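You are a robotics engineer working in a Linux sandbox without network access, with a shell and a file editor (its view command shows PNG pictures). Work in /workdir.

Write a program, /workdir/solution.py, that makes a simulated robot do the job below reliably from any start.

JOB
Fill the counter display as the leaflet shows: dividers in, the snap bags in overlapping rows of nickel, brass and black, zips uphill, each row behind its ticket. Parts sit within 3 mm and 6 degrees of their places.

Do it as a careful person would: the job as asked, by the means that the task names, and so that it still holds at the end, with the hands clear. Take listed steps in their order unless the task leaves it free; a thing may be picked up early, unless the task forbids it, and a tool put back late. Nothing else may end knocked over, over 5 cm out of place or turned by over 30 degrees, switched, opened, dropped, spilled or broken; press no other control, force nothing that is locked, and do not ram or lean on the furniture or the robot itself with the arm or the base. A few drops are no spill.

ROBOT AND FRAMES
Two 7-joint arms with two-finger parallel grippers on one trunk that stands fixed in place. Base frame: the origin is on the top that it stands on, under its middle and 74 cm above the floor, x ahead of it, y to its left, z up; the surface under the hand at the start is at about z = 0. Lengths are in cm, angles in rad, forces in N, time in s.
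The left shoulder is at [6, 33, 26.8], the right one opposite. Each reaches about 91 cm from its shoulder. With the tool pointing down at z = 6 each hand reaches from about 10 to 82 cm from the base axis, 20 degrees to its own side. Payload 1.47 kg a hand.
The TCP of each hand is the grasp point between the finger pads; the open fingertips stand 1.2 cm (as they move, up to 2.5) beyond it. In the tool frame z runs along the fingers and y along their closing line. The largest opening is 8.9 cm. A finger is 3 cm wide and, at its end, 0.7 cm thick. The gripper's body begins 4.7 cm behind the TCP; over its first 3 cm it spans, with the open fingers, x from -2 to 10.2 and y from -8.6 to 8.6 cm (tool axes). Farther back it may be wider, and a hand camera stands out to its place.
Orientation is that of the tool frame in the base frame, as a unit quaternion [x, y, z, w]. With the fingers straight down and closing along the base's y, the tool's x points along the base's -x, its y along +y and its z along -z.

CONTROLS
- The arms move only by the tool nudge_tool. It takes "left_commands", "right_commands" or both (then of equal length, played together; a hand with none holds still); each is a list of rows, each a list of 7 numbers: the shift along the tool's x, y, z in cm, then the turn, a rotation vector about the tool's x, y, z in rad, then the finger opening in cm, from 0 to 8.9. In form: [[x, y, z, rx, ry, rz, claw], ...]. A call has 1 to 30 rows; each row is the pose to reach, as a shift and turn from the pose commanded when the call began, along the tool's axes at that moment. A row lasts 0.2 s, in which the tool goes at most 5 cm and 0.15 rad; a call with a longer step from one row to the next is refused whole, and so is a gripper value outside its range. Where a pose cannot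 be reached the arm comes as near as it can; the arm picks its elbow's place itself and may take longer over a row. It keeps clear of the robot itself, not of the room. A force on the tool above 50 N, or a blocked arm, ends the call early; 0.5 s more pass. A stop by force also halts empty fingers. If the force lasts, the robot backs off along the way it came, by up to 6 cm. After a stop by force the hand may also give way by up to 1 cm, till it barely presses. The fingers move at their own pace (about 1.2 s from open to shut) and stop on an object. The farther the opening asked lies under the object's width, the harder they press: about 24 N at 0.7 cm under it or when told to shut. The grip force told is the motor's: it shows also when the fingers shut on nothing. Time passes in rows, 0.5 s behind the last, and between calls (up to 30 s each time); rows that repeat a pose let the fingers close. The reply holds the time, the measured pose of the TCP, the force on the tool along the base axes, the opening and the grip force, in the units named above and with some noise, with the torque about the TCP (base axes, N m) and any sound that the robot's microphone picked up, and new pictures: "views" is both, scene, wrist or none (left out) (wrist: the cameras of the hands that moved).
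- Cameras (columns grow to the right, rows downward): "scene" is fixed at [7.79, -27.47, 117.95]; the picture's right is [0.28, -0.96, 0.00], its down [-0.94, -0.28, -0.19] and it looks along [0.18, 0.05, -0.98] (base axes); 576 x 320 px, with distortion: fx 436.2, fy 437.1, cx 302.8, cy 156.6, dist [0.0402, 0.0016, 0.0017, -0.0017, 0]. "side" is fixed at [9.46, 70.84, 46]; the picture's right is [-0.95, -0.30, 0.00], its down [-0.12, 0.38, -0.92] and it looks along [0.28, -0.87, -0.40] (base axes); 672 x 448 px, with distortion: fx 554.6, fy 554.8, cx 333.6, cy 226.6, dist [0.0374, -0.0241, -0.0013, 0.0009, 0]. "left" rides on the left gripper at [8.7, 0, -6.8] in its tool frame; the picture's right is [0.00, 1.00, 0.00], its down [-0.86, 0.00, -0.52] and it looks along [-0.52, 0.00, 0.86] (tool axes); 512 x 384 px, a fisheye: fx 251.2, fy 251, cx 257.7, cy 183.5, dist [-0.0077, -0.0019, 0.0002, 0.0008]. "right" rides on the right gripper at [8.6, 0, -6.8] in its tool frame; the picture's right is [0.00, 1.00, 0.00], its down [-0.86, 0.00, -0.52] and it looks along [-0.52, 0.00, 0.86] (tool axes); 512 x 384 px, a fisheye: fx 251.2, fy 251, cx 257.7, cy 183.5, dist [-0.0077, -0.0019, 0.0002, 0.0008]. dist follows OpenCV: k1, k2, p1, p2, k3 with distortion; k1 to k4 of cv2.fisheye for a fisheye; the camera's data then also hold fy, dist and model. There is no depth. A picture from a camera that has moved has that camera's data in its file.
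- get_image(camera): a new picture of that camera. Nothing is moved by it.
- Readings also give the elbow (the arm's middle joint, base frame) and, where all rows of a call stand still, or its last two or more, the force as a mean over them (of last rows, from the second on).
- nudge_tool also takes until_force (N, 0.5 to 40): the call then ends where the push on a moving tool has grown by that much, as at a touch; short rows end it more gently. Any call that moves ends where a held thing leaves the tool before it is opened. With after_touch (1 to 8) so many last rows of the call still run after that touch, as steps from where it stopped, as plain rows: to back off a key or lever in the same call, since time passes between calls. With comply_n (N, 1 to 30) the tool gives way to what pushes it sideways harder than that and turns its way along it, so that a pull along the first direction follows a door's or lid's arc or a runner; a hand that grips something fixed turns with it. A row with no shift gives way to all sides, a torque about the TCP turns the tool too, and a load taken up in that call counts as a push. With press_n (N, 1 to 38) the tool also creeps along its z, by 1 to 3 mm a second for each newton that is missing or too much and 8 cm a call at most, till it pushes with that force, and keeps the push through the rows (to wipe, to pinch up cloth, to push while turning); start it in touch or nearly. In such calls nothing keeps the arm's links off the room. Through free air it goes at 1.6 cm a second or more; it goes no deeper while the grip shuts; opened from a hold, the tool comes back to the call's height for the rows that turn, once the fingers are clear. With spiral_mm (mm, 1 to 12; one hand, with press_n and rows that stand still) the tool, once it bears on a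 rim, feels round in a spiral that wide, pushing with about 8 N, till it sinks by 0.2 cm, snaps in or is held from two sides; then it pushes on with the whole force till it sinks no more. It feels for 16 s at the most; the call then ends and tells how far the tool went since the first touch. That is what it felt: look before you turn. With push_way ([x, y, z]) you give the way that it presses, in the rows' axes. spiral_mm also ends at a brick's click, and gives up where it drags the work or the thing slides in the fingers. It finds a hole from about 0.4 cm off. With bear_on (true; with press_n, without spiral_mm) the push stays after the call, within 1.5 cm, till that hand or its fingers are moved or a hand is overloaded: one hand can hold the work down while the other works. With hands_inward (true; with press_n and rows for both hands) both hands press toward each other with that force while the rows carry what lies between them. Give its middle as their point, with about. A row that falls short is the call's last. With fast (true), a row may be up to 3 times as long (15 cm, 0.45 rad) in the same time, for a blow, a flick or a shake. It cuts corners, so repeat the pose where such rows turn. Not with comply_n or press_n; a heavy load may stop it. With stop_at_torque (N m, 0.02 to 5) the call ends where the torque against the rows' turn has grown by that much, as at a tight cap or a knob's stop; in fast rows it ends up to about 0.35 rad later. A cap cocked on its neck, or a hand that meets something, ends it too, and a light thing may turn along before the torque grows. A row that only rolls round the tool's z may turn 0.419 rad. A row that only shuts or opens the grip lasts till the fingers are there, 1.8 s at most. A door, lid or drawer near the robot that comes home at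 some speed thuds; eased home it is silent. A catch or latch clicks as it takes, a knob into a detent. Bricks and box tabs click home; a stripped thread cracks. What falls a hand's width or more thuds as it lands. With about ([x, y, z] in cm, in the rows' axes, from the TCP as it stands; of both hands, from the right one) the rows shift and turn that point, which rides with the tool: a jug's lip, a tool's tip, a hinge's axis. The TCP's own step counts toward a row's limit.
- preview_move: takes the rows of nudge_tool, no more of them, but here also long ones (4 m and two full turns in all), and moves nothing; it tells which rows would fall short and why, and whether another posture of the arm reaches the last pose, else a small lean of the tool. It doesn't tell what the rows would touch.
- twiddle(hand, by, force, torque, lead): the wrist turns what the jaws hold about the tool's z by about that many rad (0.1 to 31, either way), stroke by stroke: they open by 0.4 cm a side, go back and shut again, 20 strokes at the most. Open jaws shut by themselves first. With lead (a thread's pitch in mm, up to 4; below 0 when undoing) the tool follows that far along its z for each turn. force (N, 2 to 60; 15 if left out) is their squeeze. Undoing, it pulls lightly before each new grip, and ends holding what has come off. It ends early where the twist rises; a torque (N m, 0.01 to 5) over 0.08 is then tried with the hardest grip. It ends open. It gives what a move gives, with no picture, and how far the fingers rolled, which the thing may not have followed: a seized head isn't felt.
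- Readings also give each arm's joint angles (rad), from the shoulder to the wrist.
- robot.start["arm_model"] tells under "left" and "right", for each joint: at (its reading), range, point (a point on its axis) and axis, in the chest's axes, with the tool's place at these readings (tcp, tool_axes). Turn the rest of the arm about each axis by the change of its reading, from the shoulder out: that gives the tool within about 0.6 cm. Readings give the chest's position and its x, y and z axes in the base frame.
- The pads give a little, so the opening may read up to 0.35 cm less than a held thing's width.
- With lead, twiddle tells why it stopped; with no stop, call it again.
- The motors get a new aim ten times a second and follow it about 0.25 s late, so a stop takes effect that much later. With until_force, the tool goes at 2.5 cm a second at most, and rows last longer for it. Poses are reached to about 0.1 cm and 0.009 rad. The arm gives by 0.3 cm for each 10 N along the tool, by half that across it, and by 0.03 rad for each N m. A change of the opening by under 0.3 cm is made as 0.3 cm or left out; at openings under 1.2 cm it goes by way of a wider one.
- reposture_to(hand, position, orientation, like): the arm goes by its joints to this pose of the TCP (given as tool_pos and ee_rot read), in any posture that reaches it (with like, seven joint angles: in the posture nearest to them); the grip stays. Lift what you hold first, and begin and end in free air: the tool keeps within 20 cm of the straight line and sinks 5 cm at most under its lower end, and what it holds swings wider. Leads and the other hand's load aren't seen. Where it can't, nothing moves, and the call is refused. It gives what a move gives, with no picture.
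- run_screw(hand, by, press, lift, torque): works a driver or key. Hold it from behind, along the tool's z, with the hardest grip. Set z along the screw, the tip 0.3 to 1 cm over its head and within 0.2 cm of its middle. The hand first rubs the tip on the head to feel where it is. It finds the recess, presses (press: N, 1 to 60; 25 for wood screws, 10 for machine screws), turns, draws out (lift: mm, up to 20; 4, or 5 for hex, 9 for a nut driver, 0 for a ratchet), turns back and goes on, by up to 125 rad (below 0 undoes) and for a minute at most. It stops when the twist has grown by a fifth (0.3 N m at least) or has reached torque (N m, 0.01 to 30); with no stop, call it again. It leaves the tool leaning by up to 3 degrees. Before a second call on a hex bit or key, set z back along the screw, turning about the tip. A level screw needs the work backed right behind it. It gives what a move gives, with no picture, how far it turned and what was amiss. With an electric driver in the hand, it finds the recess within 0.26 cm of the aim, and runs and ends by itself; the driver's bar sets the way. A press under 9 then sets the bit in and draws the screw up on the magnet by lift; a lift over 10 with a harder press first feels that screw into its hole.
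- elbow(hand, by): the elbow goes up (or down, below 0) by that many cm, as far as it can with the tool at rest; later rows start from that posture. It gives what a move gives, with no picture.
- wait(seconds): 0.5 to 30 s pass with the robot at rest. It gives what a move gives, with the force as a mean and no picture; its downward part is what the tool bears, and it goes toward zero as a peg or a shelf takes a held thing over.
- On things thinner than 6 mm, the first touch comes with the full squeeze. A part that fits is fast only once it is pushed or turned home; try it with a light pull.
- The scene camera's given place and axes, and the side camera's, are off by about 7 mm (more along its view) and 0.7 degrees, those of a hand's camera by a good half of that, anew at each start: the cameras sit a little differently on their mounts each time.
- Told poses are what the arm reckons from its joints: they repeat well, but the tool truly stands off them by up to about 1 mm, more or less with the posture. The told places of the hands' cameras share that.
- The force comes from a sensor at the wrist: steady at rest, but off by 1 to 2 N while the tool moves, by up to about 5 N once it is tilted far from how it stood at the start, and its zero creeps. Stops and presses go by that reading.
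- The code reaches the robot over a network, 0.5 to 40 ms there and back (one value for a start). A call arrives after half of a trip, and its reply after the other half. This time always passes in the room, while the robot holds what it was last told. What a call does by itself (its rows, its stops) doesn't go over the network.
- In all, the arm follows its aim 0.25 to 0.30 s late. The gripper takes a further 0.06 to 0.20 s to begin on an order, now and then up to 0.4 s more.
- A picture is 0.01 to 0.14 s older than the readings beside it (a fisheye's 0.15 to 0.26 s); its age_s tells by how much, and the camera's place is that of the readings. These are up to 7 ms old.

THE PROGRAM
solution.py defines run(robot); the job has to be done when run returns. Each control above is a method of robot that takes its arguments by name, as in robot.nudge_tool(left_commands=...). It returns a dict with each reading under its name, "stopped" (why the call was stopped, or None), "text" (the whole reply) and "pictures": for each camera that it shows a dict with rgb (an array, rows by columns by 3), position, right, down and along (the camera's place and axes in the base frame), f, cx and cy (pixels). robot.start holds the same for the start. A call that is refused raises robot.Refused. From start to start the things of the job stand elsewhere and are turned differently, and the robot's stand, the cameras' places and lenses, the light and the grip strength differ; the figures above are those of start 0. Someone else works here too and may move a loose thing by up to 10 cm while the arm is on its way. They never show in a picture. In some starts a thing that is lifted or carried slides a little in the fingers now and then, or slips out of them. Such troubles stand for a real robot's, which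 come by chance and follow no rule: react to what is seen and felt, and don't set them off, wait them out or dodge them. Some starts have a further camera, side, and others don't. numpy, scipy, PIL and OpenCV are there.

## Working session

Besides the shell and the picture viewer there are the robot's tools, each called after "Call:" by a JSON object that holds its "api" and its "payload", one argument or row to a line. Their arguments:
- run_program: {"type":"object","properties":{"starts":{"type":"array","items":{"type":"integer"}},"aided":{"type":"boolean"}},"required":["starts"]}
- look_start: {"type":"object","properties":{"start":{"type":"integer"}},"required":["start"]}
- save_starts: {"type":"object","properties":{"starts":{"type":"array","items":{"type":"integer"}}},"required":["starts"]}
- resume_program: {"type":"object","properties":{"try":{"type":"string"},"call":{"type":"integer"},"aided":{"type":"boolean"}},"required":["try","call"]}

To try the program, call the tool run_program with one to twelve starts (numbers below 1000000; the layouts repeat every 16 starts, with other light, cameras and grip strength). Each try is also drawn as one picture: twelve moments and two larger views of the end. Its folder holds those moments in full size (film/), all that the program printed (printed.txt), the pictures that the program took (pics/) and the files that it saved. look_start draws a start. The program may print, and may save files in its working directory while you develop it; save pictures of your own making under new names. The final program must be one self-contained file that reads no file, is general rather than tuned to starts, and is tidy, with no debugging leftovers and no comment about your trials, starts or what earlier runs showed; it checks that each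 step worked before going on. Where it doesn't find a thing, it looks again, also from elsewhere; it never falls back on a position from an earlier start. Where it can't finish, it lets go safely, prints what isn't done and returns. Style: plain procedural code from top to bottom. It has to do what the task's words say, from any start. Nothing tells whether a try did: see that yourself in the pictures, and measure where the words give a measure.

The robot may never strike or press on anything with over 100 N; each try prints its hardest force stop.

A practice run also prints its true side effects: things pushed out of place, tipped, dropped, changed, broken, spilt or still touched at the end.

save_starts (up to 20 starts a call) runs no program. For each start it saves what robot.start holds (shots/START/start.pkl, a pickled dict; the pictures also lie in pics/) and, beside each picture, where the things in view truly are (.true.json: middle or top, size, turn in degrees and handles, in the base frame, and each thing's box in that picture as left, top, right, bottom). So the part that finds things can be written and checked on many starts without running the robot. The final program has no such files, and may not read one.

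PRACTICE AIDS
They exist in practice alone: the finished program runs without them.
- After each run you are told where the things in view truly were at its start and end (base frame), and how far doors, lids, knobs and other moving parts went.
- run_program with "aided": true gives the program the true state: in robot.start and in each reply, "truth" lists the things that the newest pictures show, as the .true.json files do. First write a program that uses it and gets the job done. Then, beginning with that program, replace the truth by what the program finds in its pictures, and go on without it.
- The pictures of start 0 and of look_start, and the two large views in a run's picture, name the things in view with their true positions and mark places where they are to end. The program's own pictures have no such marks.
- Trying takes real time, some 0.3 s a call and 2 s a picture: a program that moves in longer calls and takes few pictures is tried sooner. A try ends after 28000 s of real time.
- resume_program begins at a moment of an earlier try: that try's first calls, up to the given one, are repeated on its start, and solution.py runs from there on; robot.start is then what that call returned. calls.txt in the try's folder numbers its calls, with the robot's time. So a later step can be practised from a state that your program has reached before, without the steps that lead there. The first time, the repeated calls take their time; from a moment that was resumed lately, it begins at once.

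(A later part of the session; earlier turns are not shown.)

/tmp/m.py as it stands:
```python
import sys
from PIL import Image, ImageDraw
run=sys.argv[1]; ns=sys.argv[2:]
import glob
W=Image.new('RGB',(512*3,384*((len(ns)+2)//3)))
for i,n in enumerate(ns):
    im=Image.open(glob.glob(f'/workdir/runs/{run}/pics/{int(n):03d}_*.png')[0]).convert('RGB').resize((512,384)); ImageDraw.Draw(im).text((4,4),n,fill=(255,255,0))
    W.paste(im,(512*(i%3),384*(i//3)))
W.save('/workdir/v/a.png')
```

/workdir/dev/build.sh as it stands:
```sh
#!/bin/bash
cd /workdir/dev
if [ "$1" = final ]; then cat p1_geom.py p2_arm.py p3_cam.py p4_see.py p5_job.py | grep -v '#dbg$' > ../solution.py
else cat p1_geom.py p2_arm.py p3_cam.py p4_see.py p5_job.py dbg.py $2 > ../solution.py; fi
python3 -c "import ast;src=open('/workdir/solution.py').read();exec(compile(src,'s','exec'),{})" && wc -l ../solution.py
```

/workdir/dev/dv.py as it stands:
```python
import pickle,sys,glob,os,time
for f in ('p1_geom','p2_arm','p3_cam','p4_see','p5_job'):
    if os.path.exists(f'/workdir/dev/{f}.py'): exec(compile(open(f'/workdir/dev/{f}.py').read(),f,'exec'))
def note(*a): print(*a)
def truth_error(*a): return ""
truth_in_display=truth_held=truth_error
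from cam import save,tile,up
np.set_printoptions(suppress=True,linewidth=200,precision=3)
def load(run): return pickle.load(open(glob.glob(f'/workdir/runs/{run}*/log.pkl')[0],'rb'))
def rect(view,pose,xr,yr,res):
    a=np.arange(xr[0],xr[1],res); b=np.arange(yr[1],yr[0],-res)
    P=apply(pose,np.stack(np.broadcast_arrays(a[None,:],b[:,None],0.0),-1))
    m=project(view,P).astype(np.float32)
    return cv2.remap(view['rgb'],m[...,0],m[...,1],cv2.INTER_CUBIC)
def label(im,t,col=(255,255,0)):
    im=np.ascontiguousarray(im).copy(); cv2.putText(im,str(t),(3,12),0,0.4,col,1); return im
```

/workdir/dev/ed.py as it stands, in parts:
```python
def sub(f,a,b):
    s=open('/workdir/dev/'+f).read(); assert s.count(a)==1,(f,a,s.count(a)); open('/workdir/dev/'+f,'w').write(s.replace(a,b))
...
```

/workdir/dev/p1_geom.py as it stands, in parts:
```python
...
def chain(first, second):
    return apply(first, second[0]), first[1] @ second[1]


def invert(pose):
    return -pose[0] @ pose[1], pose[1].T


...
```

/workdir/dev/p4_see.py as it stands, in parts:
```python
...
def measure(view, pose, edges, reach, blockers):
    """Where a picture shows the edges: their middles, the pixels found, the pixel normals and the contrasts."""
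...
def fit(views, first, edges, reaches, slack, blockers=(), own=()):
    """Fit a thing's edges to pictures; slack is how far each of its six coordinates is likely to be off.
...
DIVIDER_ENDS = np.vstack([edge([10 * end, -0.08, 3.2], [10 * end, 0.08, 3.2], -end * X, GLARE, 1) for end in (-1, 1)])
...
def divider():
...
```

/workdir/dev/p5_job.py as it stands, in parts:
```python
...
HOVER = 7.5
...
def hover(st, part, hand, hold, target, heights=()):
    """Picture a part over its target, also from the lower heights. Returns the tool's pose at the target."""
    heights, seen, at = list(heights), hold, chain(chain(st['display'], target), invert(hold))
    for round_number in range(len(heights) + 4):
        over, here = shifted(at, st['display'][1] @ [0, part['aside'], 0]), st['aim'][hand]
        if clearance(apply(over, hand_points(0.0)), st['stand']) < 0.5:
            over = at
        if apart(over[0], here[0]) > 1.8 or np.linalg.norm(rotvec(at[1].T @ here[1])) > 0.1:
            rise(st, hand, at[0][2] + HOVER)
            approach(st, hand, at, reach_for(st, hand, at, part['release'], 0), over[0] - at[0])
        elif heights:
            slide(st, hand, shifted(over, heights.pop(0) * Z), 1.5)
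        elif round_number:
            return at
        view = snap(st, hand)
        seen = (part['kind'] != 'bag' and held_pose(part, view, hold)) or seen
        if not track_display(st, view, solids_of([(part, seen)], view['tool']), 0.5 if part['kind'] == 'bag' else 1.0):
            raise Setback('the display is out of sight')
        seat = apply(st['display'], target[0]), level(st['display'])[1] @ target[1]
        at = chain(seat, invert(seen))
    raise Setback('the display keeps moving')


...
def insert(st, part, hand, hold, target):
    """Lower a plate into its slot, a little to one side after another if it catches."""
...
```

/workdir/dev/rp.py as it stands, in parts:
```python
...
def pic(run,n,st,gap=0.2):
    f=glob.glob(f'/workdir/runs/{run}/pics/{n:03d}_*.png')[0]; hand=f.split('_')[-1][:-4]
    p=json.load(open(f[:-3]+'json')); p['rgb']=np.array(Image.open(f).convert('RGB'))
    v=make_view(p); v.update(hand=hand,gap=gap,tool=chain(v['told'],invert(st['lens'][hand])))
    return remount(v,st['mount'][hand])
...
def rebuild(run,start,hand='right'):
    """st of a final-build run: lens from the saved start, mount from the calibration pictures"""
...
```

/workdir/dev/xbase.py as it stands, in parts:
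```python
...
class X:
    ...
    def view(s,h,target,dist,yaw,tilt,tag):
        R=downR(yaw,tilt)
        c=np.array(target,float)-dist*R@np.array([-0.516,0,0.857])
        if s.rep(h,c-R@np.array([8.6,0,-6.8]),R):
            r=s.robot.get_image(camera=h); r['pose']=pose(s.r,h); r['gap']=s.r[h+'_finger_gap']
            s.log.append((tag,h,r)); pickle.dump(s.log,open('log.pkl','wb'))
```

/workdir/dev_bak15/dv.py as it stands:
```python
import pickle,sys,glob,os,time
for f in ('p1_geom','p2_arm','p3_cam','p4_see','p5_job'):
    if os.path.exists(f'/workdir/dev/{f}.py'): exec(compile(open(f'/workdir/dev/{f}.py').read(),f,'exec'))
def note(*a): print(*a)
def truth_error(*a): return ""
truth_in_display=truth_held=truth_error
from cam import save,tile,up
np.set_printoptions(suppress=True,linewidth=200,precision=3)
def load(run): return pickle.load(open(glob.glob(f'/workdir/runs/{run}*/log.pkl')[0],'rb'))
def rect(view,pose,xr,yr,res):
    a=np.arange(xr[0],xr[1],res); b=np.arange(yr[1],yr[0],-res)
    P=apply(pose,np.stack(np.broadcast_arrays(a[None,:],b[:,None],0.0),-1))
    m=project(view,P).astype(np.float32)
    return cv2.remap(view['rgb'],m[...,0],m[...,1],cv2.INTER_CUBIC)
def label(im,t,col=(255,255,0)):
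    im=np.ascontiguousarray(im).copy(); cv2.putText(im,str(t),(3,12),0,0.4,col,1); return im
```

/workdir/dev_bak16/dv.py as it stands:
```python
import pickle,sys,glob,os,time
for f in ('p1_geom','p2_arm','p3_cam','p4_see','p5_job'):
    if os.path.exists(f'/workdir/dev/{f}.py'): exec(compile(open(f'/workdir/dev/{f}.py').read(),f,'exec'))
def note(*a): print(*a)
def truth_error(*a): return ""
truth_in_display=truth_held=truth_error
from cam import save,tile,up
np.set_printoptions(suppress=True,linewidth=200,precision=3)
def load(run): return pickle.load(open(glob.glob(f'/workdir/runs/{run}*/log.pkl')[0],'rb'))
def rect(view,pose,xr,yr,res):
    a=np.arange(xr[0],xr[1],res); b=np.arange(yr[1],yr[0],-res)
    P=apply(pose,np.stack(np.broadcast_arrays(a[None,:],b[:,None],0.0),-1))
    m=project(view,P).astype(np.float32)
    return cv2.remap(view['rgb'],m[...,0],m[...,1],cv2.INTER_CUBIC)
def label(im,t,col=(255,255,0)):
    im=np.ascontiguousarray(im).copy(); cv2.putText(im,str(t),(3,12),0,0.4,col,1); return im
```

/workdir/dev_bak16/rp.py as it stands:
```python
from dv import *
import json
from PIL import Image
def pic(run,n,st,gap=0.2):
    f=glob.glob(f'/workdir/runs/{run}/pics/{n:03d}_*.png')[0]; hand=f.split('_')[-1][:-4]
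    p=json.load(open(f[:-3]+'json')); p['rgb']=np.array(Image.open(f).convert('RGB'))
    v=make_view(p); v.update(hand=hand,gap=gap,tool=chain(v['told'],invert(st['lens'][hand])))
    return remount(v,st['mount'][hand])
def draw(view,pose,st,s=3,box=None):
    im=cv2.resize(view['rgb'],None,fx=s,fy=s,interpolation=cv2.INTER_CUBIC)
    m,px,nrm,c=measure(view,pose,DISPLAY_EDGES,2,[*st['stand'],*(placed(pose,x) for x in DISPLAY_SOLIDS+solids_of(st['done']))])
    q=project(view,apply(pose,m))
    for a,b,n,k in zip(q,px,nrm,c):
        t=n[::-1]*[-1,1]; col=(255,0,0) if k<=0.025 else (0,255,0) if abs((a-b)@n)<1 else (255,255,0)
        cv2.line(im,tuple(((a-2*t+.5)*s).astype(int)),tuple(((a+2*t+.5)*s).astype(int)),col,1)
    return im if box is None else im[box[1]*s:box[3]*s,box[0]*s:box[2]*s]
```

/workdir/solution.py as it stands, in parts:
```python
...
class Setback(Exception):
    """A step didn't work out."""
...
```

```bash
cd /workdir; python /tmp/m.py 058_start240 35 43 57 116 139 152 168 181 202; python - <<'E'
import sys; sys.path.insert(0,'/workdir/dev')
from rp import *
import dv
for run,s,pics in (('058_start236',236,(48,51,91,94,133,137)),('058_start240',240,(54,57,65,74,116,178,181))):
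    st,ns=rebuild(run,s); part=divider(); part['failures']=5
    for n in pics:
        v=pic(run,n,st,0.2)
        hold=min((invert(g) for _,g in part['grips']),key=lambda h:abs(chain(v['tool'],h)[1][2,0]))
        expected=chain(v['tool'],hold)
        for sag in (2.0,0.02):
            pose,share,c=fit([v],expected,part['held edges'],(9,5,3,2),(0.4,0.1,sag,0.003,0.003,0.02))
            if -1.8<pose[0][2]-expected[0][2]<-0.4: break
        print(s,n,round(share,2),c,chain(invert(expected),pose)[0].round(2),measure(v,pose,DIVIDER_ENDS,2,())[3])
E
```

```text
236 48 1.0 27 [-0.15  0.02  0.  ] [0.086]
236 51 1.0 27 [ 0.14 -0.03  0.  ] [0.057]
236 91 1.0 27 [-0.14  0.03  0.  ] [0.11]
236 94 1.0 27 [-0.14  0.03  0.  ] [0.048]
236 133 1.0 27 [-0.14  0.03  0.  ] [0.093]
236 137 1.0 27 [-0.15  0.02  0.  ] [0.06]
240 54 1.0 18 [ 0.01  0.05 -0.  ] []
240 57 1.0 18 [-0.01 -0.05 -0.  ] []
240 65 1.0 18 [ 0.01  0.05 -0.  ] []
240 74 1.0 18 [-0.01 -0.05 -0.  ] []
240 116 0.56 10 [ 0.02  0.06 -0.  ] []
240 178 1.0 18 [ 0.01  0.05 -0.  ] []
240 181 1.0 18 [-0.01 -0.05 -0.  ] []
```

View /workdir/v/a.png

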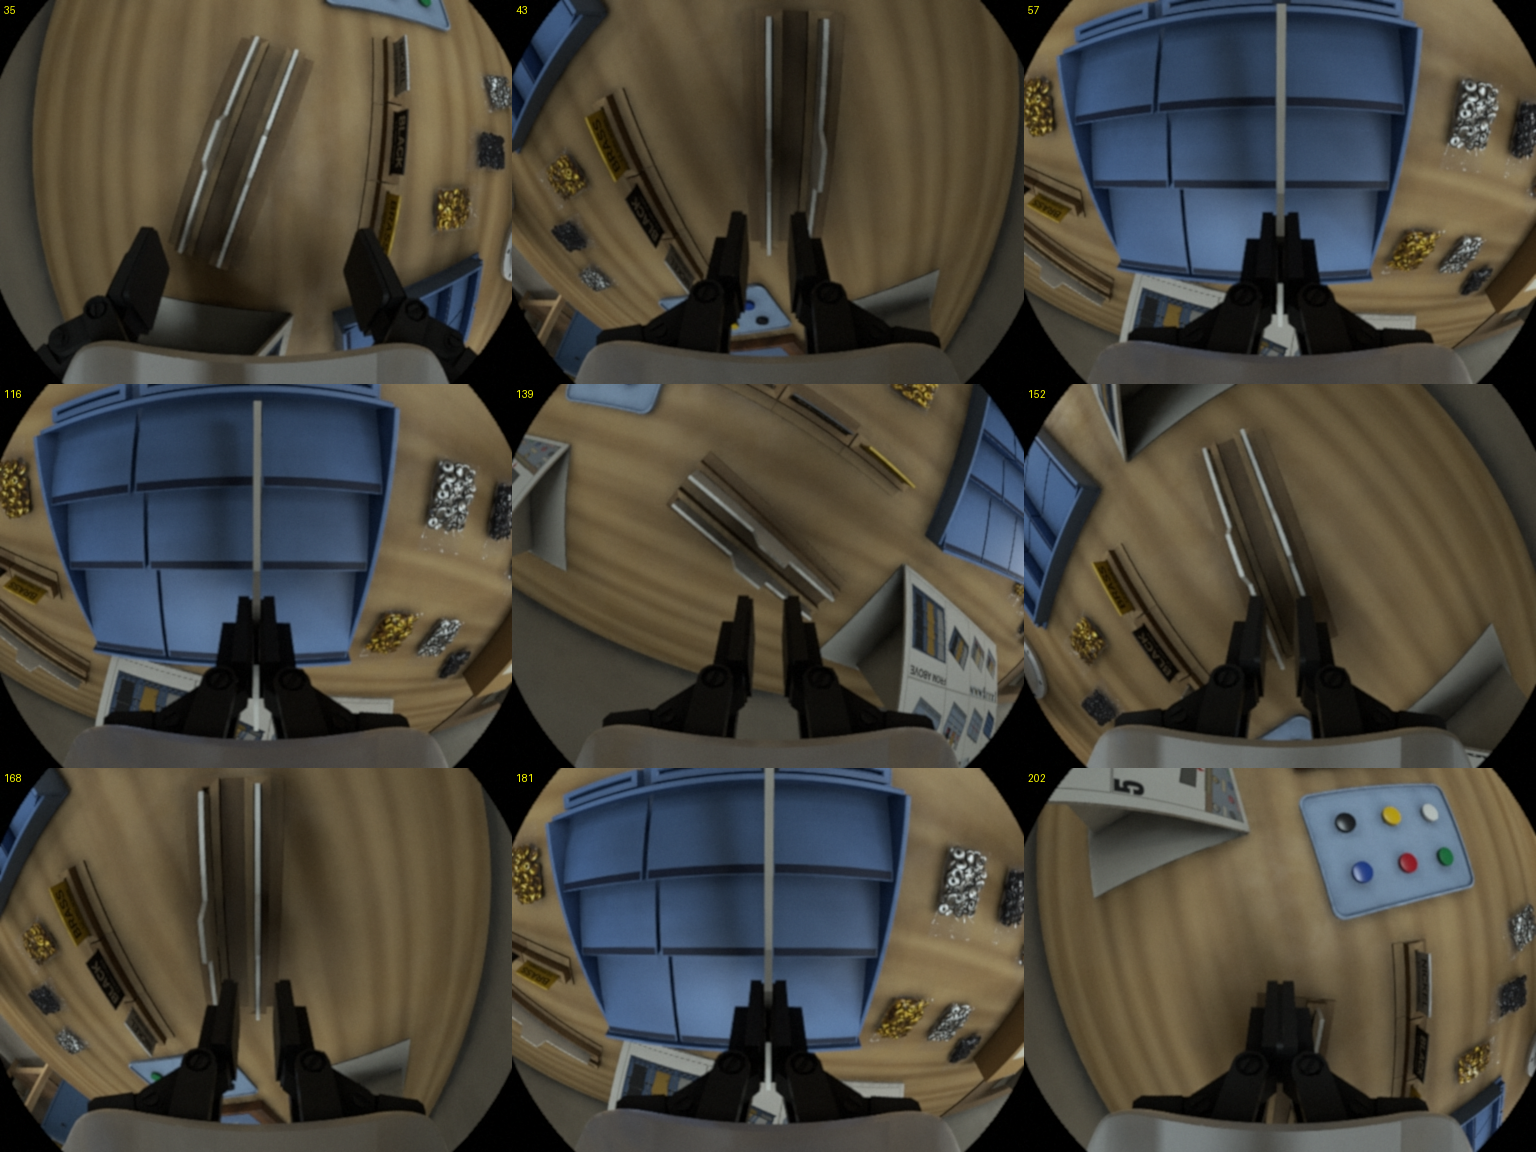

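```bash
cd /workdir; grep -n "way in\|'aside'\|'tries'\|^HOVER\|HOVER =" dev/p*.py | head -20; grep -n "def lower" -A16 dev/p*.py; grep -n "def rise" -A10 dev/p*.py; grep -n "def push_in" -A28 dev/p*.py; grep -n "hover(" dev/p*.py; cat dev/ed.py
```

```text
dev/p4_see.py:358:            'lead': 0, 'aside': 0, 'allowed': 0.7, 'top': 5.0,
dev/p4_see.py:359:            'way in': ((-0.2, 5.3), (-0.2, 4.5), (-0.2, 2.9), (0.08, 2.9), (0.03, -0.15)),
dev/p4_see.py:360:            'tries': ((0, 0), (0.15, 0), (-0.15, 0), (0, 0.1), (0, -0.1), (0.3, 0), (-0.3, 0)),
dev/p4_see.py:389:            'lead': 0, 'aside': -1.6, 'allowed': 0.55, 'top': 4.0,
dev/p4_see.py:390:            'way in': ((-1.6, 4.0), (0, 2.4), (0, -0.1)), 'tries': ((0, 0), (0.2, 0), (-0.2, 0)),
dev/p4_see.py:409:            'lead': 1.0, 'aside': 0, 'seen from above': X, 'points': corners((-2.6, 2.6), (-3.3, 1, 5.5), (0, 1.8)),
dev/p5_job.py:6:HOVER = 7.5
dev/p5_job.py:347:        over, here = shifted(at, st['display'][1] @ [0, part['aside'], 0]), st['aim'][hand]
dev/p5_job.py:414:    for shift in part['tries']:
dev/p5_job.py:415:        at = hover(st, part, hand, hold, chain(target, ([*shift, 0], np.eye(3))), [part['way in'][0][1]])
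dev/p5_job.py:416:        *way, seat = [shifted(at, st['display'][1] @ [0, back, height]) for back, height in part['way in']]
dev/p5_job.py:512:    goals = [shifted(source, length * way) for length in (4, 6.5) for way in RING]
dev/p5_job.py:616:    shifts = sorted((length * way for length in (2, 3.5, 5, 7, 10) for way in RING), key=cost)
dev/p5_job.py:641:    return [way[1:] for way in sorted(ways, key=lambda w: w[0])]
dev/p5_job.py:245:def lower(st, hand, goal, force):
dev/p5_job.py-246-    """Go down gently till something firm is in the way. Returns how far the hand stays above the goal."""
dev/p5_job.py-247-    short = np.inf
dev/p5_job.py-248-    while True:
dev/p5_job.py-249-        arrived = slide(st, hand, goal, 0.4, until_force=force)
dev/p5_job.py-250-        before, short = short, st['aim'][hand][0][2] - goal[0][2]
dev/p5_job.py-251-        note('  lower short %.2f' % short, st['now'][hand + '_contact_force']) if not arrived else 0  #dbg
dev/p5_job.py-252-        if arrived or short < 0.3 or before - short < 0.25:
dev/p5_job.py-253-            return short
dev/p5_job.py-254-
dev/p5_job.py-255-
dev/p5_job.py-256-def downward(st, hand):
dev/p5_job.py-257-    """Straight down, in the tool's axes."""
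dev/p5_job.py-258-    return (-st['aim'][hand][1][2]).tolist()
dev/p5_job.py-259-
dev/p5_job.py-260-
dev/p5_job.py-261-def push_in(st, part, hand, seat, sag):
dev/p2_arm.py:269:def rise(st, hand, height, step=3.0):
dev/p2_arm.py-270-    here = st['aim'][hand]
dev/p2_arm.py-271-    if here[0][2] < height - 0.2:
dev/p2_arm.py-272-        slide(st, hand, shifted(here, (height - here[0][2]) * Z), step)
dev/p2_arm.py-273-
dev/p2_arm.py-274-
dev/p2_arm.py-275-def park(st, hand):
dev/p2_arm.py-276-    """Swing an arm out to its own side, above everything on the table."""
dev/p2_arm.py-277-    base = st['arms'][hand]['base']
dev/p2_arm.py-278-    side = np.sign(base[1])
dev/p2_arm.py-279-    rise(st, hand, 12)
--
dev/p4_see.py:158:    def rise_at(offset, sign):
dev/p4_see.py-159-        ends = []
dev/p4_see.py-160-        for side in (1, -1):
dev/p4_see.py-161-            spots = line[:, :, None] + (steps + offset[:, None] + side)[:, None, :, None] * normal[:, None, None]
dev/p4_see.py-162-            spots = spots.astype(np.float32).reshape(len(index), -1, 2)
dev/p4_see.py-163-            values = cv2.remap(image, spots[..., 0], spots[..., 1], cv2.INTER_CUBIC, borderMode=cv2.BORDER_REPLICATE)
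dev/p4_see.py-164-            ends.append(values.reshape(len(index), 7, len(steps), -1).mean(1))
dev/p4_see.py-165-        return sign[:, None] * (ends[0] - ends[1])[index, :, layer]
dev/p4_see.py-166-
dev/p4_see.py-167-    stripe = (rise_at(half, np.sign(band)) + rise_at(-half, -np.sign(band))) / 2
dev/p4_see.py-168-    response = np.where(band[:, None] == 0, rise_at(0 * half, np.ones(len(index))), stripe)
dev/p5_job.py:261:def push_in(st, part, hand, seat, sag):
dev/p5_job.py-262-    """Lower a plate to its seat, though it may have slid down in the fingers. Returns whether it is in its slot.
dev/p5_job.py-263-
dev/p5_job.py-264-    A ticket that meets the pocket's rim feels round for the slot; beside the pocket it would sink deeper than in it."""
dev/p5_job.py-265-    short = lower(st, hand, shifted(seat, -sag * Z), 3.5)
dev/p5_job.py-266-    if short < part['allowed'] or part['kind'] == 'divider':
dev/p5_job.py-267-        return short - sag < part['allowed']
dev/p5_job.py-268-    height = pose_now(st, hand)[0][2]
dev/p5_job.py-269-    reply = st['robot'].nudge_tool(**{hand + '_commands': [[0, 0, 0, 0, 0, 0, st['gap'][hand]]] * 2},
dev/p5_job.py-270-                                   press_n=6, spiral_mm=5, push_way=downward(st, hand))
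dev/p5_job.py-271-    note('  spiral', pose_now({'now': reply}, hand)[0] - pose_now(st, hand)[0], reply['time_s'] - st['now']['time_s'])  #dbg
dev/p5_job.py-272-    settle(st, hand, reply, pose_now({'now': reply}, hand))
dev/p5_job.py-273-    sunk, snug = height - pose_now(st, hand)[0][2], 'two sides' in (reply['stopped'] or '')
dev/p5_job.py-274-    return sunk < 1.45 and (snug or sunk > 0.7 or short - sag - sunk < part['allowed'])
dev/p5_job.py-275-
dev/p5_job.py-276-
dev/p5_job.py-277-def let_go(st, hand, gap):
dev/p5_job.py-278-    """Open the fingers and draw the hand up."""
dev/p5_job.py-279-    st['load'] = None
dev/p5_job.py-280-    set_gap(st, hand, gap)
dev/p5_job.py-281-    rise(st, hand, st['aim'][hand][0][2] + HOVER + 1, 1.5)
dev/p5_job.py-282-
dev/p5_job.py-283-
dev/p5_job.py-284-def held_pose(part, view, hold):
dev/p5_job.py-285-    """A plate's pose in the hand as the picture shows it, or None; it may have slid down."""
dev/p5_job.py-286-    expected = chain(view['tool'], hold)
dev/p5_job.py-287-    for sag in (2.0, 0.02):
dev/p5_job.py-288-        pose, share, _ = fit([view], expected, part['held edges'], (9, 5, 3, 2), (0.4, 0.1, sag, 0.003, 0.003, 0.02))
dev/p5_job.py-289-        if -1.8 < pose[0][2] - expected[0][2] < -0.4:
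dev/p5_job.py:343:def hover(st, part, hand, hold, target, heights=()):
dev/p5_job.py:415:        at = hover(st, part, hand, hold, chain(target, ([*shift, 0], np.eye(3))), [part['way in'][0][1]])
dev/p5_job.py:434:        at = hover(st, part, hand, hold, target)
def sub(f,a,b):
    s=open('/workdir/dev/'+f).read(); assert s.count(a)==1,(f,a,s.count(a)); open('/workdir/dev/'+f,'w').write(s.replace(a,b))
def between(f,a,b,new):
    s=open('/workdir/dev/'+f).read(); i=s.index(a); j=s.index(b,i+1) if b else len(s); open('/workdir/dev/'+f,'w').write(s[:i]+new+s[j:])
```

```bash
cd /workdir/dev && cat > e46.py <<'E'
from ed import *
sub('p5_job.py','''    """Picture a part over its target, also from the lower heights. Returns the tool's pose at the target."""
''','''    """Picture a part over its target, also from the lower heights. Returns the tool's pose at the target.

    Where a low picture shows too little of the display, the hand goes up again for another."""
''')
sub('p5_job.py','''0.5 if part['kind'] == 'bag' else 1.0):
            raise Setback('the display is out of sight')
''','''0.5 if part['kind'] == 'bag' else 1.0):
            if view['tool'][0][2] > at[0][2] + HOVER - 1:
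                raise Setback('the display is out of sight')
            heights.append(HOVER)
''')
E
python e46.py && ./build.sh final && python lint.py; cd /workdir; awk 'length>120' solution.py | wc -l; diff final_v3.py solution.py; cp solution.py final_v4.py; cp -r dev dev_bak17; grep -n "def approach" -A14 dev/p5_job.py
```

```text
1916 ../solution.py
once: ['fall short', 'arm_model', 'point', '_finger_gap', 'text', "robot's body", ' ticket', ' bag', 'two sides', 'the fallen ', ' is out of reach', 'no ', 'chest position', 'axis', 'tcp', 'at', '_joint angles', 'position', 'model', 'soft_l1', ' has fallen over', ' over', 'Not finished:', 'Not in place:', 'chest axes', '_tool_pos', 'fy', 'cx', 'cy', ', ', '_ee_rot', 'down', 'along', 'tool_axes']
undefined: set()
0
1319c1319,1321
<     """Picture a part over its target, also from the lower heights. Returns the tool's pose at the target."""
---
>     """Picture a part over its target, also from the lower heights. Returns the tool's pose at the target.
> 
>     Where a low picture shows too little of the display, the hand goes up again for another."""
1335c1337,1339
<             raise Setback('the display is out of sight')
---
>             if view['tool'][0][2] > at[0][2] + HOVER - 1:
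>                 raise Setback('the display is out of sight')
>             heights.append(HOVER)
238:def approach(st, hand, pose, options, aside=0):
239-    """Bring the hand over a pose that it can come down to. A pose that the robot won't take isn't chosen again."""
240-    if not (travel(st, hand, shifted(pose, HOVER * Z + aside), options) and can_slide(st, hand, pose)):
241-        st['refused'].append((hand, pose))
242-        raise Setback(f"the {hand} hand can't get there")
243-
244-
245-def lower(st, hand, goal, force):
246-    """Go down gently till something firm is in the way. Returns how far the hand stays above the goal."""
247-    short = np.inf
248-    while True:
249-        arrived = slide(st, hand, goal, 0.4, until_force=force)
250-        before, short = short, st['aim'][hand][0][2] - goal[0][2]
251-        note('  lower short %.2f' % short, st['now'][hand + '_contact_force']) if not arrived else 0  #dbg
252-        if arrived or short < 0.3 or before - short < 0.25:
```

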